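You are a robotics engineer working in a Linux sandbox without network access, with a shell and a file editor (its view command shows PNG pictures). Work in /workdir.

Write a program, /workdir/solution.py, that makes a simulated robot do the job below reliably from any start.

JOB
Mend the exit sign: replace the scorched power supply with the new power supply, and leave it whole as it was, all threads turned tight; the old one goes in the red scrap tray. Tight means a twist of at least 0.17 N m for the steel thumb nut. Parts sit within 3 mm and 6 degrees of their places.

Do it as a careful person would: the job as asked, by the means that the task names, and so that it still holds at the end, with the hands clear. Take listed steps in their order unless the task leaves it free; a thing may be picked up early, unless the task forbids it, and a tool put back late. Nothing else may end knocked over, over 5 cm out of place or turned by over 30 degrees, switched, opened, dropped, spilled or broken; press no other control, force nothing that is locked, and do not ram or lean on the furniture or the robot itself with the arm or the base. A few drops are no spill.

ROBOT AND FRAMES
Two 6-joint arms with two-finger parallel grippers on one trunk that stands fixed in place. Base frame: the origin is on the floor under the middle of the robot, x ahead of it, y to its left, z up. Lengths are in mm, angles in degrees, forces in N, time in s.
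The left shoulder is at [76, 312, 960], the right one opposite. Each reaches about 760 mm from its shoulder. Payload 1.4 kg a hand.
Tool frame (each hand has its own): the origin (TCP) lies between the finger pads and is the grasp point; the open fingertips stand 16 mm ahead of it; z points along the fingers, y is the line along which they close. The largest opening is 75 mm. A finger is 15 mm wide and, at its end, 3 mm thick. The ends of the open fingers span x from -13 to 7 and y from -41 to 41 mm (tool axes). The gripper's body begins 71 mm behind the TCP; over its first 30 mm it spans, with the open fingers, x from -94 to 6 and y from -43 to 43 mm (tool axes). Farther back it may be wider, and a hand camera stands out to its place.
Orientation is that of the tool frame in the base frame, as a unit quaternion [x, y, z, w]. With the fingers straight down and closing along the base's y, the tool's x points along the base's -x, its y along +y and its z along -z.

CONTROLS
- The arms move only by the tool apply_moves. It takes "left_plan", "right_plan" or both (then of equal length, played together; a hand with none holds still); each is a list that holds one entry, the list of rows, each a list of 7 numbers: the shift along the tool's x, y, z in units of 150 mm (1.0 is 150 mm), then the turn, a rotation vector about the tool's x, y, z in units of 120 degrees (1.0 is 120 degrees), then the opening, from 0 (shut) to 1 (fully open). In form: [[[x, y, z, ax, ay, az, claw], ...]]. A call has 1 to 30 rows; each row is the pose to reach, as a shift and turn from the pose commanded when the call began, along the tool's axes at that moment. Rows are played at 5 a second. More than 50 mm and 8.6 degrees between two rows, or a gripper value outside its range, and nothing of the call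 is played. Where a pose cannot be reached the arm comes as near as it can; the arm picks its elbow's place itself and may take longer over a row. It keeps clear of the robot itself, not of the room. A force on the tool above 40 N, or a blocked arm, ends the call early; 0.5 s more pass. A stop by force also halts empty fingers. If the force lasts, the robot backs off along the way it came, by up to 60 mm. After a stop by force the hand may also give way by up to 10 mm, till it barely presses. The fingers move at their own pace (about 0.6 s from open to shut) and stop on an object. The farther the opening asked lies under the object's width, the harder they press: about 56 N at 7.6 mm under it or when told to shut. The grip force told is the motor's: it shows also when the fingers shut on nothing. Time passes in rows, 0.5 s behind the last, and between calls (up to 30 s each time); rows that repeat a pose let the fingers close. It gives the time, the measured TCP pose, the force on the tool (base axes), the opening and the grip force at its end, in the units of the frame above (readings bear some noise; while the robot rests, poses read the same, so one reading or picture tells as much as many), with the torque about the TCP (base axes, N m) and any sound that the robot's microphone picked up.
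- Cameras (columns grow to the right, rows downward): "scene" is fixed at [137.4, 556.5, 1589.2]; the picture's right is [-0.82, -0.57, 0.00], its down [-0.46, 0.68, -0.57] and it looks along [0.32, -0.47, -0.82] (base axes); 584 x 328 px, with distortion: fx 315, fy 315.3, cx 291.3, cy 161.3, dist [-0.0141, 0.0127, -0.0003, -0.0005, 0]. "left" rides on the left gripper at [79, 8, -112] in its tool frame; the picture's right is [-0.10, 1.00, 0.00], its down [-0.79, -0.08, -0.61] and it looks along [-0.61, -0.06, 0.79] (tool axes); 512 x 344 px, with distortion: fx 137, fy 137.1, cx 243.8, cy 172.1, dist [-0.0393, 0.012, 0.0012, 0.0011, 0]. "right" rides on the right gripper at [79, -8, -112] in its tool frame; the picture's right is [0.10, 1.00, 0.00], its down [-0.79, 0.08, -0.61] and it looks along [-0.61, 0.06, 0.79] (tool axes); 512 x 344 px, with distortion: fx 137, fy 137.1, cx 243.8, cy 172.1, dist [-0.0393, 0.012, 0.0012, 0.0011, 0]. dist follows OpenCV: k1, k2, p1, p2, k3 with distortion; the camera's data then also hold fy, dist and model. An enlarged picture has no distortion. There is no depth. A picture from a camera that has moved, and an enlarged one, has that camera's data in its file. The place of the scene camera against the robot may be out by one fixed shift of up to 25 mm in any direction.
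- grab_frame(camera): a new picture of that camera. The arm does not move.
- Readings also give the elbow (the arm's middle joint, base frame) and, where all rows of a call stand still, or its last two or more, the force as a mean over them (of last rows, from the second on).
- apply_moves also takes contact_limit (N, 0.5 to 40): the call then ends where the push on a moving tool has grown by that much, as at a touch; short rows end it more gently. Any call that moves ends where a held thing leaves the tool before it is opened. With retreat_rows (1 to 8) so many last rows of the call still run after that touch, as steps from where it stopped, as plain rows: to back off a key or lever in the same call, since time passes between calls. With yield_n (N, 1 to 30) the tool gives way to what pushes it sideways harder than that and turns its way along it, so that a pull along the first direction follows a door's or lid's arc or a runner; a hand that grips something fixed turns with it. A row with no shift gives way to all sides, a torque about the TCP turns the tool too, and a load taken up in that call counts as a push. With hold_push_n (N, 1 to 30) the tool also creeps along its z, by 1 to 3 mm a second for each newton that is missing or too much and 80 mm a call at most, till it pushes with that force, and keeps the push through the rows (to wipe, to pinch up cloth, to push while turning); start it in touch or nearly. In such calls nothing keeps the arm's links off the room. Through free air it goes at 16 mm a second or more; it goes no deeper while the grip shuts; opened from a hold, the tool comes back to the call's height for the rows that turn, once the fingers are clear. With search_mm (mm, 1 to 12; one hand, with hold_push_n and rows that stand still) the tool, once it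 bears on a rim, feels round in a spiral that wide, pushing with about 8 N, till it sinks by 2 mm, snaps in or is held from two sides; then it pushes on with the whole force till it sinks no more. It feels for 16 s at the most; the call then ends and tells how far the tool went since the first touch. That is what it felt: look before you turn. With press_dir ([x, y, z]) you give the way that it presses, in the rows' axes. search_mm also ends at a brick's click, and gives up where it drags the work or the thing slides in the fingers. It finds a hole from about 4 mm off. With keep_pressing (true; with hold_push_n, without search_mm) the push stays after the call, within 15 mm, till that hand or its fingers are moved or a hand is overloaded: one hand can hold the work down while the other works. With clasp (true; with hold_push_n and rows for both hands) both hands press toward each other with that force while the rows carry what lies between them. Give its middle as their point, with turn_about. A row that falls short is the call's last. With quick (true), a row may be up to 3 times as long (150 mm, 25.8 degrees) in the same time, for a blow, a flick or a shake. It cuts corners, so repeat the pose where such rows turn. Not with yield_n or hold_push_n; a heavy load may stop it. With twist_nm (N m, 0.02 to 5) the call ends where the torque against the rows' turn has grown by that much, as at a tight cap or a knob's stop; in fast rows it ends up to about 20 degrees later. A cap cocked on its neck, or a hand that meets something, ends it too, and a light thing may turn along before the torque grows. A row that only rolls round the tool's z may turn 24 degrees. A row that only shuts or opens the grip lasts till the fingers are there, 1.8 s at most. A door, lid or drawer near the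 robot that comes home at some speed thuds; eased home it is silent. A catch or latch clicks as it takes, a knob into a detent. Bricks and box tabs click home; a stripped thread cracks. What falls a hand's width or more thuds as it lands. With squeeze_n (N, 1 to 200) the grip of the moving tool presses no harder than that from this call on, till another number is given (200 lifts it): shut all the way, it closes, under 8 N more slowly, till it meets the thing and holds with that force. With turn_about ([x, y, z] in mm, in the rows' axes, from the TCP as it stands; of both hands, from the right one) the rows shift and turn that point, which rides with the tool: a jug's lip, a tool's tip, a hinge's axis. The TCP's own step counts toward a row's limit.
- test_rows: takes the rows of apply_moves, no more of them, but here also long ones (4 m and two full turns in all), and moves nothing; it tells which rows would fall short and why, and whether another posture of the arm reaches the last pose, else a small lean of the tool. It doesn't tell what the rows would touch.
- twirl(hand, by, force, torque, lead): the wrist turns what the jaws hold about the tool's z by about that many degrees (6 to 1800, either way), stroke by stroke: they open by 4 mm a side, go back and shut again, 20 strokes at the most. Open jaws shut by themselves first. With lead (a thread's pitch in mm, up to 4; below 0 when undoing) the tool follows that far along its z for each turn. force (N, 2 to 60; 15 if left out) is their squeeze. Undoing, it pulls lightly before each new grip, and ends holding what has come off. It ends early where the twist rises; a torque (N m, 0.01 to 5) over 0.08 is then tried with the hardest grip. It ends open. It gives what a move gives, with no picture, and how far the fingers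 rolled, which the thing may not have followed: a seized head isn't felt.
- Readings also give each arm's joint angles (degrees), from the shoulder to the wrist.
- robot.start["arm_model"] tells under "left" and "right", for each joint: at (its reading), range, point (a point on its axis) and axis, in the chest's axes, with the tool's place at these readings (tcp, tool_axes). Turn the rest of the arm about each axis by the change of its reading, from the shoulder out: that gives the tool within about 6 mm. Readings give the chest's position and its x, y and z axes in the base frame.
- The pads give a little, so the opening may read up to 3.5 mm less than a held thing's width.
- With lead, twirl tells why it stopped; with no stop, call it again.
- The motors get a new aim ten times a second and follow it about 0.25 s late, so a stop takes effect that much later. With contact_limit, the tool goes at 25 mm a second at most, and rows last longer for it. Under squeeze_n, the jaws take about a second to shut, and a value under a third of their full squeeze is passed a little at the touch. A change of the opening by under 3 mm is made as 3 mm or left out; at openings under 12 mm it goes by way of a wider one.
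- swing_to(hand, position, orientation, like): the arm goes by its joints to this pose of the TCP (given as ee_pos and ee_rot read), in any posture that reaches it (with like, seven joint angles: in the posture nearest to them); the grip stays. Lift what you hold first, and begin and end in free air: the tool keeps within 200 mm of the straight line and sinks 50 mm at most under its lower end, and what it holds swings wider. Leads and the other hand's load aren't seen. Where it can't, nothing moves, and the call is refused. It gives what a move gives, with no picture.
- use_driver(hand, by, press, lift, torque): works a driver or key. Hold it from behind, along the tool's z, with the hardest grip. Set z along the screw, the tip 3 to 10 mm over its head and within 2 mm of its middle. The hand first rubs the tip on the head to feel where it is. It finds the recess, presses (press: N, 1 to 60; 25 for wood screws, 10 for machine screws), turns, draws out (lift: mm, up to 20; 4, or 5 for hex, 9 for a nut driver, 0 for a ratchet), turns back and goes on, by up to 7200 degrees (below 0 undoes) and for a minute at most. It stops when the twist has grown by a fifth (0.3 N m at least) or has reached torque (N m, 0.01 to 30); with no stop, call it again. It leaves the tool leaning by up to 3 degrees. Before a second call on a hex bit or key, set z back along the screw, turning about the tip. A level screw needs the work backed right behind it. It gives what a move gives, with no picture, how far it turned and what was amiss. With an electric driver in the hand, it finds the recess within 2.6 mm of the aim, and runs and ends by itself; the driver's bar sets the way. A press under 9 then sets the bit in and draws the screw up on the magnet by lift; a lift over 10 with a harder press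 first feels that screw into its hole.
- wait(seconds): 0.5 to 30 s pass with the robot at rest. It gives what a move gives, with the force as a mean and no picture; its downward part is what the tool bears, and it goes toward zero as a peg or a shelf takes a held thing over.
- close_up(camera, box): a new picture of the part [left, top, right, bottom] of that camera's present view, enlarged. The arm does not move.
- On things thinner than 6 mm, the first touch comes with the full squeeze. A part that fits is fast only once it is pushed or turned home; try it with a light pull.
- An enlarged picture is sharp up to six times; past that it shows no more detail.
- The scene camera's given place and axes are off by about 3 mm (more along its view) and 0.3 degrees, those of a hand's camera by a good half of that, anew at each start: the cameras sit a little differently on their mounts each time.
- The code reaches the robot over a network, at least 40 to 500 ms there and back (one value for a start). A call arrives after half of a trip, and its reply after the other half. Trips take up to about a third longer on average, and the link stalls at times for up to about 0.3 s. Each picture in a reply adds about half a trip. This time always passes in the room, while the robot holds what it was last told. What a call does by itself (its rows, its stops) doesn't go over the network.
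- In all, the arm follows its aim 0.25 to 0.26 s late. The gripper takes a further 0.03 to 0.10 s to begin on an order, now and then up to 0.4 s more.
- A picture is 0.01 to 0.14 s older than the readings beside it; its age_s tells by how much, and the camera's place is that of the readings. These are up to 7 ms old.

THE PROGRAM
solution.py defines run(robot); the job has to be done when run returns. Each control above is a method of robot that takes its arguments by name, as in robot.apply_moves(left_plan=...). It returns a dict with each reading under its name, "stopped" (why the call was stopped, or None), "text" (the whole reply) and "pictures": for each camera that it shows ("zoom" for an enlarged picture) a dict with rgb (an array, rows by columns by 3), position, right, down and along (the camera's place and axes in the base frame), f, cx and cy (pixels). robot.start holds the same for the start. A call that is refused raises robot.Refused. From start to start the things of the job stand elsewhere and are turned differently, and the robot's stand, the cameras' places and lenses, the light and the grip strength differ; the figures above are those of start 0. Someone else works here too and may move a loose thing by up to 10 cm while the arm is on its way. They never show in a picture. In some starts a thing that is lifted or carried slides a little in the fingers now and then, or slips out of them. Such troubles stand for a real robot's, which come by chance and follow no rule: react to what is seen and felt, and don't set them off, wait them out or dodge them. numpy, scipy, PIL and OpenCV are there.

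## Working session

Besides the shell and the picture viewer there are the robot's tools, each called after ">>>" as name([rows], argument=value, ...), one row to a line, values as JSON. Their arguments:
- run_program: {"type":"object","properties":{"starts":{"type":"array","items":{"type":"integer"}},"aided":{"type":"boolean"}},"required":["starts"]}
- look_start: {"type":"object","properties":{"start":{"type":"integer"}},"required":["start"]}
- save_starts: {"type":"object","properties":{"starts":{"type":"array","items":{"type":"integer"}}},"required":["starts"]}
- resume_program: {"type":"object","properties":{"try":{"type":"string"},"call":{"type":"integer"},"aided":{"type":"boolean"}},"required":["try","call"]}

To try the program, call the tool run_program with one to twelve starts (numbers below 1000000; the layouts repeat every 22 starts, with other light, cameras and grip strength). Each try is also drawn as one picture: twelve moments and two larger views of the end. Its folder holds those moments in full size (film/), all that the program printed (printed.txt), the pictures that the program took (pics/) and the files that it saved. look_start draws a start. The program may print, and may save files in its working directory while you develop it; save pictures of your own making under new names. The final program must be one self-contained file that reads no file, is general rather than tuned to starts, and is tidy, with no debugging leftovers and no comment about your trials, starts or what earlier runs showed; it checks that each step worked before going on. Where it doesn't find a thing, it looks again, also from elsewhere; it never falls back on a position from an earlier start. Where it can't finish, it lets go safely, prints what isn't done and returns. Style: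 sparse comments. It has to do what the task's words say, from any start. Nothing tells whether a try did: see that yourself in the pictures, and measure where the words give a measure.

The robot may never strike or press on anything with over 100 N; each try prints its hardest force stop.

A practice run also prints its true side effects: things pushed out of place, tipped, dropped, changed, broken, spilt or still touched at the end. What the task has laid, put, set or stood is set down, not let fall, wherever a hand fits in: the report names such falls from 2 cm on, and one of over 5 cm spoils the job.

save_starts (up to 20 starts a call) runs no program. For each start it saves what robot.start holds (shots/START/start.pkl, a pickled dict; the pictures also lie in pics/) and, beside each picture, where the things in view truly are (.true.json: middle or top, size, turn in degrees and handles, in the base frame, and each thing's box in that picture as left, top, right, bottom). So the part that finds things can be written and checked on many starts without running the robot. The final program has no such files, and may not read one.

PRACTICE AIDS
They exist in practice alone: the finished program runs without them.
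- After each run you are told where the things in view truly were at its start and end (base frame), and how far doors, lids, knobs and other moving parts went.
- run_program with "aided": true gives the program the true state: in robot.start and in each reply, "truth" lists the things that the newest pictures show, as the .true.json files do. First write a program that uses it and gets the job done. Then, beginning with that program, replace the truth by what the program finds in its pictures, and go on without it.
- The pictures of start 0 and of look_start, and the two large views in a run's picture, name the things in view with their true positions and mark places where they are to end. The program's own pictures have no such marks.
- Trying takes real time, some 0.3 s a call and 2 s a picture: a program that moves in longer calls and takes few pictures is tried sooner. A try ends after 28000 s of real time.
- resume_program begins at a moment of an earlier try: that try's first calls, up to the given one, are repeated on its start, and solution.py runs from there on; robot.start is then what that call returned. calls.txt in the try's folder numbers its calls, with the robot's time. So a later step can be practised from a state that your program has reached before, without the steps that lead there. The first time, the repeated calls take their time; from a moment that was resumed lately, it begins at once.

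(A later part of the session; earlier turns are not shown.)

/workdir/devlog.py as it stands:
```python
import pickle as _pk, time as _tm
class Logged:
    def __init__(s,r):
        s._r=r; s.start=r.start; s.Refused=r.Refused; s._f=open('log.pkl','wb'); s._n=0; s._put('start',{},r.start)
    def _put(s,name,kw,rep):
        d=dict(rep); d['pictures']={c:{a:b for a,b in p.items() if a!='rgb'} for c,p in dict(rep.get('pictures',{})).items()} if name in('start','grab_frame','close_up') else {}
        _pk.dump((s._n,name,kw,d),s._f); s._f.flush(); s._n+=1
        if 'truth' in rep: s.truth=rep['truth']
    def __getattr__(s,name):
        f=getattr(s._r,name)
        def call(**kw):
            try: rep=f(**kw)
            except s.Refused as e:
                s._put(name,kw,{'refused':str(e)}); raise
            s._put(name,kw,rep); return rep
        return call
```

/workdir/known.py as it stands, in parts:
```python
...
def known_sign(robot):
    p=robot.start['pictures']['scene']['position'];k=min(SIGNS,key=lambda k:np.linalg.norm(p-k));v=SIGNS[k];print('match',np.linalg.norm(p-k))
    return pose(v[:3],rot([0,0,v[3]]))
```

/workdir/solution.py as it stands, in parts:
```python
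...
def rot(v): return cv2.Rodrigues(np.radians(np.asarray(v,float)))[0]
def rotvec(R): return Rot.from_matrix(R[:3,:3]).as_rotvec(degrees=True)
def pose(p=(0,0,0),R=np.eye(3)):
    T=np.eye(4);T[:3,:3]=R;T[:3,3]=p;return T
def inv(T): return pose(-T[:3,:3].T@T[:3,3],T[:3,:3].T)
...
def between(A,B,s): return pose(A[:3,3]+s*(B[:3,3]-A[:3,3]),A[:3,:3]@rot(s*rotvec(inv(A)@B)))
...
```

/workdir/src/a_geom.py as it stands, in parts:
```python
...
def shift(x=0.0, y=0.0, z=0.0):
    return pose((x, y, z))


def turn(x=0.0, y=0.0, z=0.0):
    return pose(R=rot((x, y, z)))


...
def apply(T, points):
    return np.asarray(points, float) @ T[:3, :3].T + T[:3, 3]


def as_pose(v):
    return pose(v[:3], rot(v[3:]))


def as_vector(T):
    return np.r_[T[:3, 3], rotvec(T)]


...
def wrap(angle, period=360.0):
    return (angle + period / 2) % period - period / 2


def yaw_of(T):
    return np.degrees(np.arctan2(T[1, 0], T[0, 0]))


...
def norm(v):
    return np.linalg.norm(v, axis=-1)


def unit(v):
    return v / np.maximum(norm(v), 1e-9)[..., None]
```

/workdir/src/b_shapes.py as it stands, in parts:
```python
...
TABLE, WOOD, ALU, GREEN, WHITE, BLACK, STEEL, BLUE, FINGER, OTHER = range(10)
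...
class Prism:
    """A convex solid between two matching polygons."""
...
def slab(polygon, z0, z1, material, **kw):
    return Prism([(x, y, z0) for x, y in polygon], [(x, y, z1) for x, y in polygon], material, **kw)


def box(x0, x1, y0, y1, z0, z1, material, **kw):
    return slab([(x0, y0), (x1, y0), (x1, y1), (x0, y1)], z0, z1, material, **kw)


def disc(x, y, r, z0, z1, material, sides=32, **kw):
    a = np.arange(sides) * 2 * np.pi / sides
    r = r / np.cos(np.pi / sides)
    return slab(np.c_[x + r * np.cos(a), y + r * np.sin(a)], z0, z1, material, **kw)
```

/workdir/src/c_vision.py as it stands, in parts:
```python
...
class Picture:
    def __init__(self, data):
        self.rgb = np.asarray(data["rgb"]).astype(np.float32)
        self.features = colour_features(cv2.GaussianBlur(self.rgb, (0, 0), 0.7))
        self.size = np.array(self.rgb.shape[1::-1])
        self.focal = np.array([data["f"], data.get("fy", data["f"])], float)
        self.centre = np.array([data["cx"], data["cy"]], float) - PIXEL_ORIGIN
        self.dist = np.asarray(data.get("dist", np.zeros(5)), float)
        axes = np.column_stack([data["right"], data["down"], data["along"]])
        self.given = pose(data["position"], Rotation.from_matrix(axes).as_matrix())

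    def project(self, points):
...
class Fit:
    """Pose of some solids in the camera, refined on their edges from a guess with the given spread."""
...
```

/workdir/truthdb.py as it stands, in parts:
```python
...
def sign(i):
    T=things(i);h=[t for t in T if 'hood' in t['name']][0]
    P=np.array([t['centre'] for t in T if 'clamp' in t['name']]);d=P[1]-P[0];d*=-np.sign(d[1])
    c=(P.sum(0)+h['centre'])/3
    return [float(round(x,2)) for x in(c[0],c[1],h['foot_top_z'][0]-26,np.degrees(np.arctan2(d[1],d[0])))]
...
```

```bash
cd /workdir
cat >> src/b_shapes.py <<'E'


# The sign's frame: on the bench under the middle of the hood, x along the arrow, y away from the robot.
STUD_X, DECK, STUD_TOP = 134.0, 26.3, 82.0
HOOD_HEIGHT, CLAMP_HEIGHT, NUT_HEIGHT, SUPPLY_HEIGHT = 36.0, 40.7, 15.0, 24.0

BENCH = [box(-1500, 1500, -400, 110, -20, 0, TABLE, traced=False)]
BOARD = ([box(-175, 175, -50, 50, -0.2, 12.25, WOOD, bevel=1.6), box(-155, 155, -33.9, 33.9, 12.25, DECK, ALU, bevel=0.8)]
         + [disc(x, y, 3.25, 12.25, 13.25, STEEL, sides=12) for x in (-165, 165) for y in (-40, 40)]
         + [disc(x, 0, 3, DECK, STUD_TOP, STEEL, sides=12) for x in (-STUD_X, STUD_X)])
HOOD = ([box(-115, 115, -27.9, 27.9, 0, HOOD_HEIGHT, GREEN, bevel=0.8),
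         slab([(68, -18.9), (93.6, 0), (68, 18.9)], HOOD_HEIGHT, HOOD_HEIGHT + 0.1, WHITE)]
        + [box(*stroke, HOOD_HEIGHT, HOOD_HEIGHT + 0.1, WHITE) for stroke in (
            (42.9, 69, -6.7, 6.7), (-62.5, -55.1, -18.1, 18.1), (-56, -48, 11.6, 18.1), (-56, -48, -18.1, -11.6),
            (-56, -49, -2.8, 3.6), (-25.2, -17.8, -18.1, 18.1), (-15.4, -0.5, 11.6, 18.1), (-11.7, -4.3, -18.1, 12))])
CLAMP = [box(-17, 17.8, -21, 21, 0, CLAMP_HEIGHT, BLACK, bevel=0.7),
         box(16, 28.8, -21, 21, HOOD_HEIGHT + 0.3, CLAMP_HEIGHT, BLACK, bevel=0.7)]
NUT = [disc(0, 0, 12.1, 0, NUT_HEIGHT, STEEL)]
SUPPLY = [box(-37, 37, -12, 12, 0, SUPPLY_HEIGHT, BLUE, bevel=0.8)]

# Cross-sections of a finger in the tool frame: z, front x, back x, inner y, outer y.
FINGER_SECTIONS = [(16, 2.5, -0.8, 0, 1.5), (14.5, 6, -5.4, 0, 3.0), (11, 6, -9.3, 0, 3.3), (-5, 6, -21.4, -0.1, 6.3),
                   (-9, 6, -26.2, 0.5, 6.5), (-25, 6, -40.5, 1.4, 12.8), (-45, 6, -64.4, 4.4, 21.3),
                   (-52, 6, -94, 3, 26), (-71, 6, -94, 3, 27)]


def gripper_solids(width):
    solids = [box(-94, 6, -50, 50, -101, -68, FINGER, traced=False),
              disc(-44, 0, 30, -200, -101, FINGER, sides=8, traced=False)]
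    for side in (-1, 1):
        cuts = [[(x, side * (width / 2 + y), z) for x, y in ((front, inner), (front, outer), (back, outer), (back, inner))]
                for z, front, back, inner, outer in FINGER_SECTIONS]
        solids += [Prism(a, b, FINGER, traced=a[0][2] > -40) for a, b in zip(cuts, cuts[1:])]
    return solids
E
sed -i 's/ - PIXEL_ORIGIN//' src/c_vision.py
cat > src/d_arm.py <<'E'


# ---------------------------------------------------------------- the arms

JOINTS = [0, 1, 3, 4, 5, 6]
# How far each joint trails its command: against its motion, and always.
DRAG = np.array([0.2, 0.78, 0.45, 0.35, 0.28, 0.35])
DROOP = np.array([0.0, -0.15, 0.0, 0.0, 0.0, 0.0])
# Spread of the unknowns of an arm: joint offsets, pose of its base, sag of three joints, place of the tool.
ERROR_SPREAD = np.r_[2, 2, 3, 3.5, 3, 3, 25, 25, 25, 0.2, 0.2, 2, 0.6, 0.6, 0.6, 0.7, 0.7, 0.7]
GEAR_PLAY = np.array([0.14, 0.05, 0.06, 0.14, 0.14, 0.16])


class Trouble(Exception):
    """A step did not work out."""


class Stopped(Trouble):
    """The robot ended a move early."""


class Arm:
    """One arm. Poses are the tool's true ones in the sign's frame, unless they are called nominal."""

    def __init__(self, robot, name):
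        self.robot, self.name, self.reply = robot, name, robot.start
        model = robot.start["arm_model"][name]
        chest = pose(robot.start["chest position"], Rotation.from_matrix(np.transpose(robot.start["chest axes"])).as_matrix())
        self.zero = np.array(model["at"])[JOINTS]
        self.limits = np.array(model["range"])[JOINTS]
        self.points = apply(chest, np.array(model["point"])[JOINTS])
        self.axes = unit(np.array(model["axis"])[JOINTS] @ chest[:3, :3].T)
        self.home = chest @ pose(model["tcp"], Rotation.from_matrix(np.transpose(model["tool_axes"])).as_matrix())
        upper, fore = unit(np.diff(self.points[1:4], axis=0))
        self.limits[2, 0] = self.zero[2] - np.degrees(np.arccos(upper @ fore)) + 14
        view = robot.start["pictures"][name]
        self.lens = Picture(view)
        self.mount = inv(self.read()) @ self.lens.given
        self.base = np.eye(4)
        self.errors = np.zeros(len(ERROR_SPREAD))
        self.sightings = []
        self.q = self.zero.copy()
        self.command, self.q_command = self.read(), self.q.copy()
        self.opening = 75.0
        self.correction = np.eye(4)

    def read(self):
        return pose(self.reply[self.name + "_ee_pos"], Rotation.from_quat(self.reply[self.name + "_ee_rot"]).as_matrix())

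    @property
    def width(self):
        return self.reply[self.name + "_width"]

    @property
    def tool(self):
        return self.forward(self.q)[0] @ self.correction

    def nominal(self, q):
        """The tool's pose in the base frame as the robot reckons it, and its Jacobian."""
        R, t, axes, points = np.eye(3), np.zeros(3), [], []
        for axis, point, angle in zip(self.axes, self.points, q - self.zero):
            axes.append(R @ axis)
            points.append(R @ point + t)
            R = R @ rot(axis * angle)
            t = points[-1] - R @ point
        T = pose(t, R) @ self.home
        return T, np.vstack([np.radians(np.cross(axes, T[:3, 3] - points)).T, np.transpose(axes)])

    def forward(self, q, errors=None):
        e = self.errors if errors is None else errors
        q = q + e[:6]
        q[1:4] += e[12:15] * self.nominal(q)[1][2, 1:4] / 8
        T, J = self.nominal(q)
        base = as_pose(e[6:12]) @ self.base
        return base @ T @ pose(e[15:18]), np.kron(np.eye(2), base[:3, :3]) @ J

    @staticmethod
    def gap(A, B):
        return np.r_[B[:3, 3] - A[:3, 3], rotvec(B[:3, :3] @ A[:3, :3].T)]

    def solve(self, T, q=None, forward=None):
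        """Joint angles for a pose, or None where it is out of reach."""
        q = np.array(self.q if q is None else q, float)
        for _ in range(25):
            at, J = (forward or self.forward)(q)
            gap = self.gap(at, T)
            if np.abs(gap).max() < 0.01:
                return q
            step = np.linalg.solve(J.T @ J + 1e-4 * np.eye(6), J.T @ gap)
            q = np.clip(q + step * min(1, 30 / np.abs(step).max()), self.limits[:, 0] + 2, self.limits[:, 1] - 2)
        return None

    def learn(self, seen, sigma):
        """Refits the arm's errors to all the poses at which the tool has been seen."""
        J = self.forward(self.q)[1] * GEAR_PLAY
        whiten = np.linalg.inv(np.linalg.cholesky(J @ J.T + np.diag(np.square(sigma))))
        self.sightings = [s for s in self.sightings if np.abs(s[0] - self.q).max() > 4][-24:] + [(self.q, seen, whiten)]

        def residuals(e):
            return np.concatenate([W @ self.gap(self.forward(q, e)[0], T) for q, T, W in self.sightings]
                                  + [e / ERROR_SPREAD])

        for _ in range(3 if len(self.sightings) < 4 else 1):
            r = residuals(self.errors)
            slope = np.column_stack([(residuals(self.errors + 0.01 * d) - r) / 0.01 for d in np.eye(len(self.errors))])
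            self.errors = self.errors - np.linalg.lstsq(slope, r, rcond=None)[0]

    def take(self, reply):
        self.reply = reply
        angles = np.array(reply[self.name + "_joint angles"])[JOINTS]
        at, J = self.nominal(angles)
        weight = np.r_[3.0, 3.0, 3.0, 8.0, 8.0, 8.0]
        self.q = angles + np.linalg.lstsq(np.vstack([J * weight[:, None], 12 * np.eye(6)]),
                                          np.r_[self.gap(at, self.read()) * weight, np.zeros(6)], rcond=None)[0]

    def play(self, commands, opening=None, **options):
        """Sends joint commands as rows; the opening is in mm."""
        self.opening = self.opening if opening is None else opening
        while len(commands):
            rows, begin = [], inv(self.command)
            for q in commands[:30]:
                step = as_vector(begin @ self.nominal(q)[0])
                if norm(step[3:]) > 170:
                    break
                rows.append([float(v) for v in (*step[:3] / 150, *step[3:] / 120, np.clip(self.opening / 75, 0, 1))])
            self.take(self.robot.apply_moves(**{self.name + "_plan": [rows]}, **options))
            self.q_command = self.q if self.reply["stopped"] else commands[len(rows) - 1]
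            self.command = self.nominal(self.q_command)[0]
            commands = commands[len(rows):]
            if self.reply["stopped"]:
                raise Stopped(self.reply["stopped"])

    def swing(self, T):
        """Goes by the joints to a nominal pose, which also makes the commanded pose known."""
        q = self.solve(T, forward=self.nominal)
        self.take(self.robot.swing_to(hand=self.name, position=T[:3, 3].tolist(),
                                      orientation=Rotation.from_matrix(T[:3, :3]).as_quat().tolist(),
                                      like=np.insert(q, 2, 0).tolist()))
        self.command, self.q_command = T, q

    def trace(self, poses, pace=25.0, begin=None, q=None):
        """Joint angles, row by row, along straight lines through the poses; None where that is out of reach."""
        at, q, path = self.forward(self.q)[0] if begin is None else begin, self.q if q is None else q, []
        for T in poses:
            gap = self.gap(at, T)
            count = int(np.ceil(max(norm(gap[:3]) / pace, norm(gap[3:]) / 6.5, 0.01)))
            for k in range(1, count + 1):
                q = self.solve(between(at, T, k / count), q)
                if q is None:
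                    return None
                path.append(q)
            at = T
        return path

    def follow(self, path, opening=None, ease=True, **options):
        """Plays a joint path, leading each joint by its drag."""
        path = [self.q] + list(path)
        if ease:
            path[-1:] = [path[-1] + s * (path[-2] - path[-1]) for s in (0.4, 0.1, 0)]
        lead, commands = np.clip(self.q_command - self.q - DROOP, -DRAG, DRAG), []
        for before, q in zip(path, path[1:]):
            lead = np.clip(lead + 6 * (q - before), -DRAG, DRAG)
            commands.append(q + lead + DROOP)
        self.play(self.spaced(commands), opening, **options)

    def spaced(self, commands):
        """The commands with more between them where a row would be too long."""
        out, before = [], self.q_command
        for q in commands:
            gap = self.gap(self.nominal(before)[0], self.nominal(q)[0])
            count = int(np.ceil(max(norm(gap[:3]) / 45, norm(gap[3:]) / 8.2, 0.01)))
            out += [before + (q - before) * k / count for k in range(1, count + 1)]
            before = q
        return out

    def move(self, *poses, pace=25.0, opening=None, **options):
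        path = self.trace(poses, pace)
        if path is None:
            raise Trouble(f"a pose is out of the {self.name} arm's reach")
        self.correction = np.eye(4)
        self.follow(path, opening, **options)

    def grip(self, opening, rows=4, **options):
        self.play([self.q_command] * rows, opening, **options)

    def picture(self, zoom=1.0, at=None):
        """An undistorted picture of the hand's camera, centred on a point of the sign's frame."""
        size = self.lens.size
        half = size / (2 * zoom)
        centre = size / 2 if at is None else self.lens.project(apply(inv(self.tool @ self.mount), at))
        centre = np.clip(centre, half, size - half)
        frame = [int(round(v)) for v in (*(centre - half), *(centre + half))]
        return Picture(self.robot.close_up(camera=self.name, box=frame)["pictures"]["zoom"])
E
cat > dev.py <<'E'


np.set_printoptions(precision=2,suppress=True,linewidth=200)
_dbg=open('dbg.txt','w')
_R=[None]
def dbg(*a):
    print(f'[{_R[0]._n-1 if _R[0] else 0}]',*[round(float(x),2) if isinstance(x,(float,np.floating)) else x for x in a],file=_dbg,flush=True)
def show(A,tag=''):
    L=A.reply;n=A.name
    dbg(tag,'t',L['time'],'p',A.tool[:3,3],'q',A.q.round(1),'lag',A.q_command-A.q,'F',L[n+'_contact_force'],'T',L[n+'_wrist_torque'],'w',L[n+'_width'],L[n+'_grasp_force'],L['stopped'] or '',*[(k,v) for k,v in L.items() if 'sound' in k or 'hear' in k])
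def snap(P,fits,tag=''):
    im=P.rgb.astype(np.uint8).copy()
    for F in fits:
        if not hasattr(F,'debug'):continue
        at,uv,n,good=F.debug[:4]
        for a,g in zip(at,good):
            cv2.circle(im,tuple(int(round(x*16)) for x in a),12,(0,255,255) if g else (255,0,0),-1,cv2.LINE_AA,4)
    cv2.imwrite(f'v{_R[0]._n-1:04d}_{tag}.jpg',im[...,::-1],[cv2.IMWRITE_JPEG_QUALITY,92])
def tru(S,key):
    return [(apply(inv(S),t['centre']).round(1).tolist(),round(float(wrap(t['yaw']-yaw_of(S)))),t['tilt']) for t in getattr(_R[0],'__dict__').get('truth',[]) if key in t['name']]
E
sed -i "s/s._r=r; /s._r=r; _R[0]=s; /" devlog.py
cat > mk.sh <<'E'
#!/bin/bash
cd /workdir; cat src/*.py dev.py devlog.py known.py "$@" > solution.py; python3 -m py_compile solution.py
E
chmod +x mk.sh; sed -i "s/;print('match',np.linalg.norm(p-k))//" known.py
cat > exbase.py <<'E'
FINGERS_DOWN=pose(R=np.array([[0,-1,0],[-1,0,0],[0,0,-1.]]))
def hand(p,yaw,pitch): return pose(p)@turn(z=yaw)@FINGERS_DOWN@turn(y=-pitch)
PARTS={'hood':[HOOD,shift(0,0,DECK)],'cl':[CLAMP,shift(-134,0,DECK)],'cr':[CLAMP,shift(134,0,DECK)@turn(z=180)],'nl':[NUT,shift(-134,0,67)],'nr':[NUT,shift(134,0,67)]}
def look(A,at,zoom=2,first=False,tag='',learn=True):
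    P=A.picture(zoom,at);T=inv(A.tool@A.mount)
    oth=[(BENCH,T),(gripper_solids(A.width),inv(A.mount))]
    sol=BOARD+[Prism(*apply(Tp,s.corners).reshape(2,-1,3),s.material,s.bevel,traced=first) for S_,Tp in PARTS.values() for s in S_]
    F=Fit(P,sol,T,[10,10,10,4,4,4] if first else [3,3,3,.6,.6,.6],oth,reaches=(30,20,12,8,4,2) if first else (12,6,3,2),pivot=pose(A.tool[:3,3]))
    seen=inv(F.T)@inv(A.mount);g=A.gap(A.forward(A.q)[0],seen)
    if F.share>0.5 and learn:A.learn(seen,F.sigma*2+[.2,.2,.2,.05,.05,.05])
    A.correction=inv(A.forward(A.q)[0])@seen
    snap(P,[F],tag);A.info=(F.share,F.count,F.sigma,g)
    return seen
def setup(robot,name,S):
    A=Arm(robot,name);A.base=inv(S);s=-1 if name=='left' else 1
    A.swing(S@hand((s*110,-130,170),s*20,20))
    P=A.picture(3,apply(A.tool,[0,0,-5]))
    F=Fit(P,gripper_solids(A.width),inv(A.mount),[2,2,2,.15,.15,.15],[([box(-5000,5000,-5000,5000,900,910,WHITE,traced=False)],np.eye(4))],reaches=(14,8,4,2))
    dbg('mount',as_vector(A.mount@F.T),F.share);A.mount=inv(F.T);snap(P,[F],'fingers')
    look(A,(0,0,30),2,True);dbg(A.info)
    A.move(hand((s*120,0,130),s*20,25));look(A,(s*100,0,30),1.6,True);dbg(A.info)
    return A
E
cat > ex1.py <<'E'
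def run(robot):
    robot=Logged(robot);S=known_sign(robot);rng=np.random.default_rng(1)
    A=setup(robot,'right',S)
    def nudge(A,d,mode):
        J=A.forward(A.q)[1]
        if mode[0]=='arm': dq=np.r_[np.linalg.solve(J[:3,:3],d),0,0,0]
        else: dq=np.linalg.solve(J,np.r_[d,0,0,0])
        lead=A.q_command-A.q
        act=np.abs(dq)>0.03
        l1=np.where(act,np.sign(dq)*DRAG+DROOP,lead)
        n=mode[1]
        A.play([A.q+l1+dq*k/n for k in range(0,n+1)])
    for mode in(('arm',2),('arm',8),('all',2),('all',8)):
        for rep in range(4):
            tgt=np.array([134,0,108])+rng.normal(0,2,3)
            A.move(hand(tgt+[0,0,20],30,25));A.move(hand(tgt,30,25),pace=5)
            E=[]
            for k in range(5):
                e=tgt-look(A,(125,0,40),2,learn=k==0)[:3,3];E.append(e)
                if k<4:nudge(A,e,mode)
            dbg(mode,*[e.round(1) for e in E],A.info[0],A.info[2][:3])
    for k in range(4):
        A.take(robot.wait(seconds=0.7));dbg('wait',look(A,(125,0,40),2,learn=False)[:3,3],A.forward(A.q)[0][:3,3])
E
./mk.sh exbase.py ex1.py
```

```text
(no output)
```

>>> run_program(starts=[18])

```text
start 18: the program ran to its end; ended at 217 s after 189 calls; force stops 0; side effects: none; picture: runs/010_start18/film.png
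truly, at the start (base frame, mm): green sign hood middle [527.0, 93.0, 774.0], turned -88.0 degrees; black end clamp middle [522.0, 220.0, 777.0], turned -88.0 degrees; black end clamp middle [532.0, -35.0, 777.0], turned 92.0 degrees; new power supply middle [608.0, 331.0, 742.0], turned -102.0 degrees; steel thumb nut middle [522.0, 226.0, 805.0], turned -88.0 degrees; steel thumb nut middle [532.0, -41.0, 805.0], turned -88.0 degrees; scrap tray top [492.0, -184.0, 734.0], turned -78.0 degrees; blue plug lead middle [390.0, 520.0, 733.0]; red scrap tray middle [492.0, -184.0, 745.0], turned -78.0 degrees; red plug lead middle [386.0, 635.0, 733.0]; blue barrel plug middle [478.0, 490.0, 737.0], turned -88.0 degrees; blue barrel plug middle [475.0, 556.0, 737.0], turned -88.0 degrees; red barrel plug middle [474.0, 605.0, 737.0], turned -88.0 degrees; red barrel plug middle [471.0, 671.0, 737.0], turned -88.0 degrees; exit sign leaflet middle [671.0, 51.0, 879.0], turned -85.0 degrees
truly, at the end (base frame, mm): green sign hood middle [527.0, 93.0, 774.0], turned -88.0 degrees; black end clamp middle [522.0, 220.0, 777.0], turned -88.0 degrees; black end clamp middle [532.0, -35.0, 777.0], turned 92.0 degrees; new power supply middle [608.0, 331.0, 742.0], turned -102.0 degrees; steel thumb nut middle [522.0, 226.0, 805.0], turned -88.0 degrees; steel thumb nut middle [532.0, -41.0, 805.0], turned -88.0 degrees; scrap tray top [492.0, -184.0, 734.0], turned -78.0 degrees; exit sign leaflet middle [671.0, 51.0, 879.0], turned -85.0 degrees; red scrap tray middle [492.0, -184.0, 745.0], turned -78.0 degrees; blue plug lead middle [390.0, 520.0, 733.0]; red plug lead middle [386.0, 635.0, 733.0]; blue barrel plug middle [478.0, 490.0, 737.0], turned -88.0 degrees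; blue barrel plug middle [475.0, 556.0, 737.0], turned -88.0 degrees; red barrel plug middle [474.0, 605.0, 737.0], turned -88.0 degrees; red barrel plug middle [471.0, 671.0, 737.0], turned -88.0 degrees
```

```bash
cd /workdir; cat runs/010*/dbg.txt | sed 's/np.float64//g; s/array//g'
```

```text
[2] mount [ 1.57  1.01 -1.34  0.04 -0.07 -0.03] 0.83
[3] ((0.9612403100775194), 248, ([0.69, 1.18, 1.11, 0.45, 0.15, 0.13]), ([ 8.2 ,  1.5 , -5.48, -0.97, -2.99,  0.33]))
[5] ((0.8668280871670703), 358, ([0.19, 0.43, 0.27, 0.21, 0.09, 0.05]), ([-2.47, -0.25,  1.3 , -0.48, -0.02,  0.02]))
[16] ('arm', 2) [ 0.3 -0.5 -0.8] [-0.4  0.7  1.9] [-0.6 -0.5  1. ] [-0.7 -0.6  1.2] [-0.6 -0.7  1.2] 0.9 [0.19 0.49 0.49]
[27] ('arm', 2) [-3.1 -1.3 -1.8] [ 0.3 -2.1 -2.2] [-0.8  1.2  5.1] [ 0.9 -0.7 -1.4] [-0.1  0.9  0.9] 0.93 [0.2  0.49 0.51]
[38] ('arm', 2) [ 1.   0.7 -0.9] [ 1.1 -1.2 -1.6] [-0.5  2.   4.4] [ 0.8 -0.7 -2.2] [ 0.3 -1.6 -0.1] 0.9 [0.2  0.51 0.5 ]
[49] ('arm', 2) [-0.5 -0.  -1.8] [ 2.  -2.3 -1.6] [0.1 1.5 1.6] [ 1.2 -1.5 -3. ] [ 0.4 -0.1  0.5] 0.89 [0.2  0.51 0.51]
[60] ('arm', 8) [-2.9 -0.2  0.1] [ 1.7 -4.5 -1.5] [0.2 0.8 1.3] [ 0.9 -0.8 -0.8] [-0.2  1.4  1.2] 0.91 [0.21 0.49 0.52]
[71] ('arm', 8) [ 0.8  0.  -1.1] [ 0.6 -0.4 -0.8] [0.  0.7 1.6] [ 0.3 -0.6  0.1] [ 0.1 -0.3  0.4] 0.92 [0.2  0.5  0.51]
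[82] ('arm', 8) [-2.8 -0.6 -0. ] [ 0.3 -2.9 -0.8] [-0.5  0.5  1.6] [ 1.2 -2.2 -1.2] [0.1 1.5 0.1] 0.93 [0.21 0.51 0.52]
[93] ('arm', 8) [0.8 0.5 1.1] [-0.   1.5  1.6] [ 2.7 -3.  -2.9] [-0.2  1.4  0.5] [-0.2  1.4 -0.1] 0.87 [0.2  0.51 0.5 ]
[104] ('all', 2) [-1.7 -0.8 -2. ] [-2.3  0.2  1.9] [-0.3  0.3 -0.2] [-0.3  0.3 -0.2] [-0.3  0.3 -0.2] 0.95 [0.23 0.5  0.54]
[115] ('all', 2) [-0.2 -0.1 -1. ] [-0.2 -0.3 -1.3] [-0.8  0.7  1.6] [-0.3  0.8  0.8] [-0.3  0.9  0.3] 0.92 [0.2  0.5  0.51]
[126] ('all', 2) [ 1.   0.1 -1.2] [0.4 0.9 2.8] [0.  1.5 1.3] [ 0.3  0.6 -0.3] [ 0.2  0.6 -0.4] 0.88 [0.21 0.51 0.55]
[137] ('all', 2) [-1.3 -0.   1. ] [-1.4  0.2  1. ] [-0.7  0.6  1. ] [-0.9  0.8  1. ] [-0.1 -0.1  0.2] 0.86 [0.2  0.52 0.53]
[148] ('all', 8) [-1.8 -0.3  0.7] [-1.   0.5  0.7] [-0.8  0.3  0.6] [-0.8  0.4  0.6] [-0.6  0.3  0.5] 0.92 [0.22 0.5  0.55]
[159] ('all', 8) [ 1.2  0.  -1.9] [0.7 1.  1.2] [0.6 1.2 1. ] [0.5 1.3 1. ] [0.4 1.4 1. ] 0.9 [0.22 0.5  0.55]
[170] ('all', 8) [-0.6  0.3 -1. ] [ 0.1 -1.1 -0.6] [ 0.3 -1.3 -1. ] [-0.4  0.1  1. ] [-0.3  0.2  0.5] 0.91 [0.21 0.5  0.54]
[181] ('all', 8) [ 0.6  0.4 -2.1] [ 0.5  0.1 -1.9] [-0.   0.8  0.7] [ 0.2  0.4 -0.7] [ 0.9 -1.1 -0.8] 0.93 [0.2  0.5  0.51]
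[183] wait [133.28   1.22 107.8 ] [133.09   0.64 107.52]
[185] wait [133.3    1.18 107.76] [133.09   0.64 107.52]
[187] wait [133.29   1.22 107.79] [133.09   0.64 107.52]
[189] wait [133.31   1.19 107.79] [133.09   0.64 107.52]
```

```bash
cd /workdir && ls && wc -l src/*.py *.py
```

```text
__pycache__
cal1.py
cal2.py
cal3.py
dev.py
devlog.py
dv.py
ex1.py
exbase.py
known.py
lib0.py
lib1.py
mk.sh
mont.py
mt.py
pics
rl.py
runs
shots
solution.py
src
start0
t1.py
tmp
truthdb.py
   72 src/a_geom.py
  114 src/b_shapes.py
  162 src/c_vision.py
  193 src/d_arm.py
   43 cal1.py
   55 cal2.py
   28 cal3.py
   20 dev.py
   16 devlog.py
   16 dv.py
   23 ex1.py
   22 exbase.py
    4 known.py
   22 lib0.py
   52 lib1.py
   11 mont.py
   12 mt.py
   15 rl.py
  626 solution.py
   25 t1.py
   21 truthdb.py
 1552 total
```

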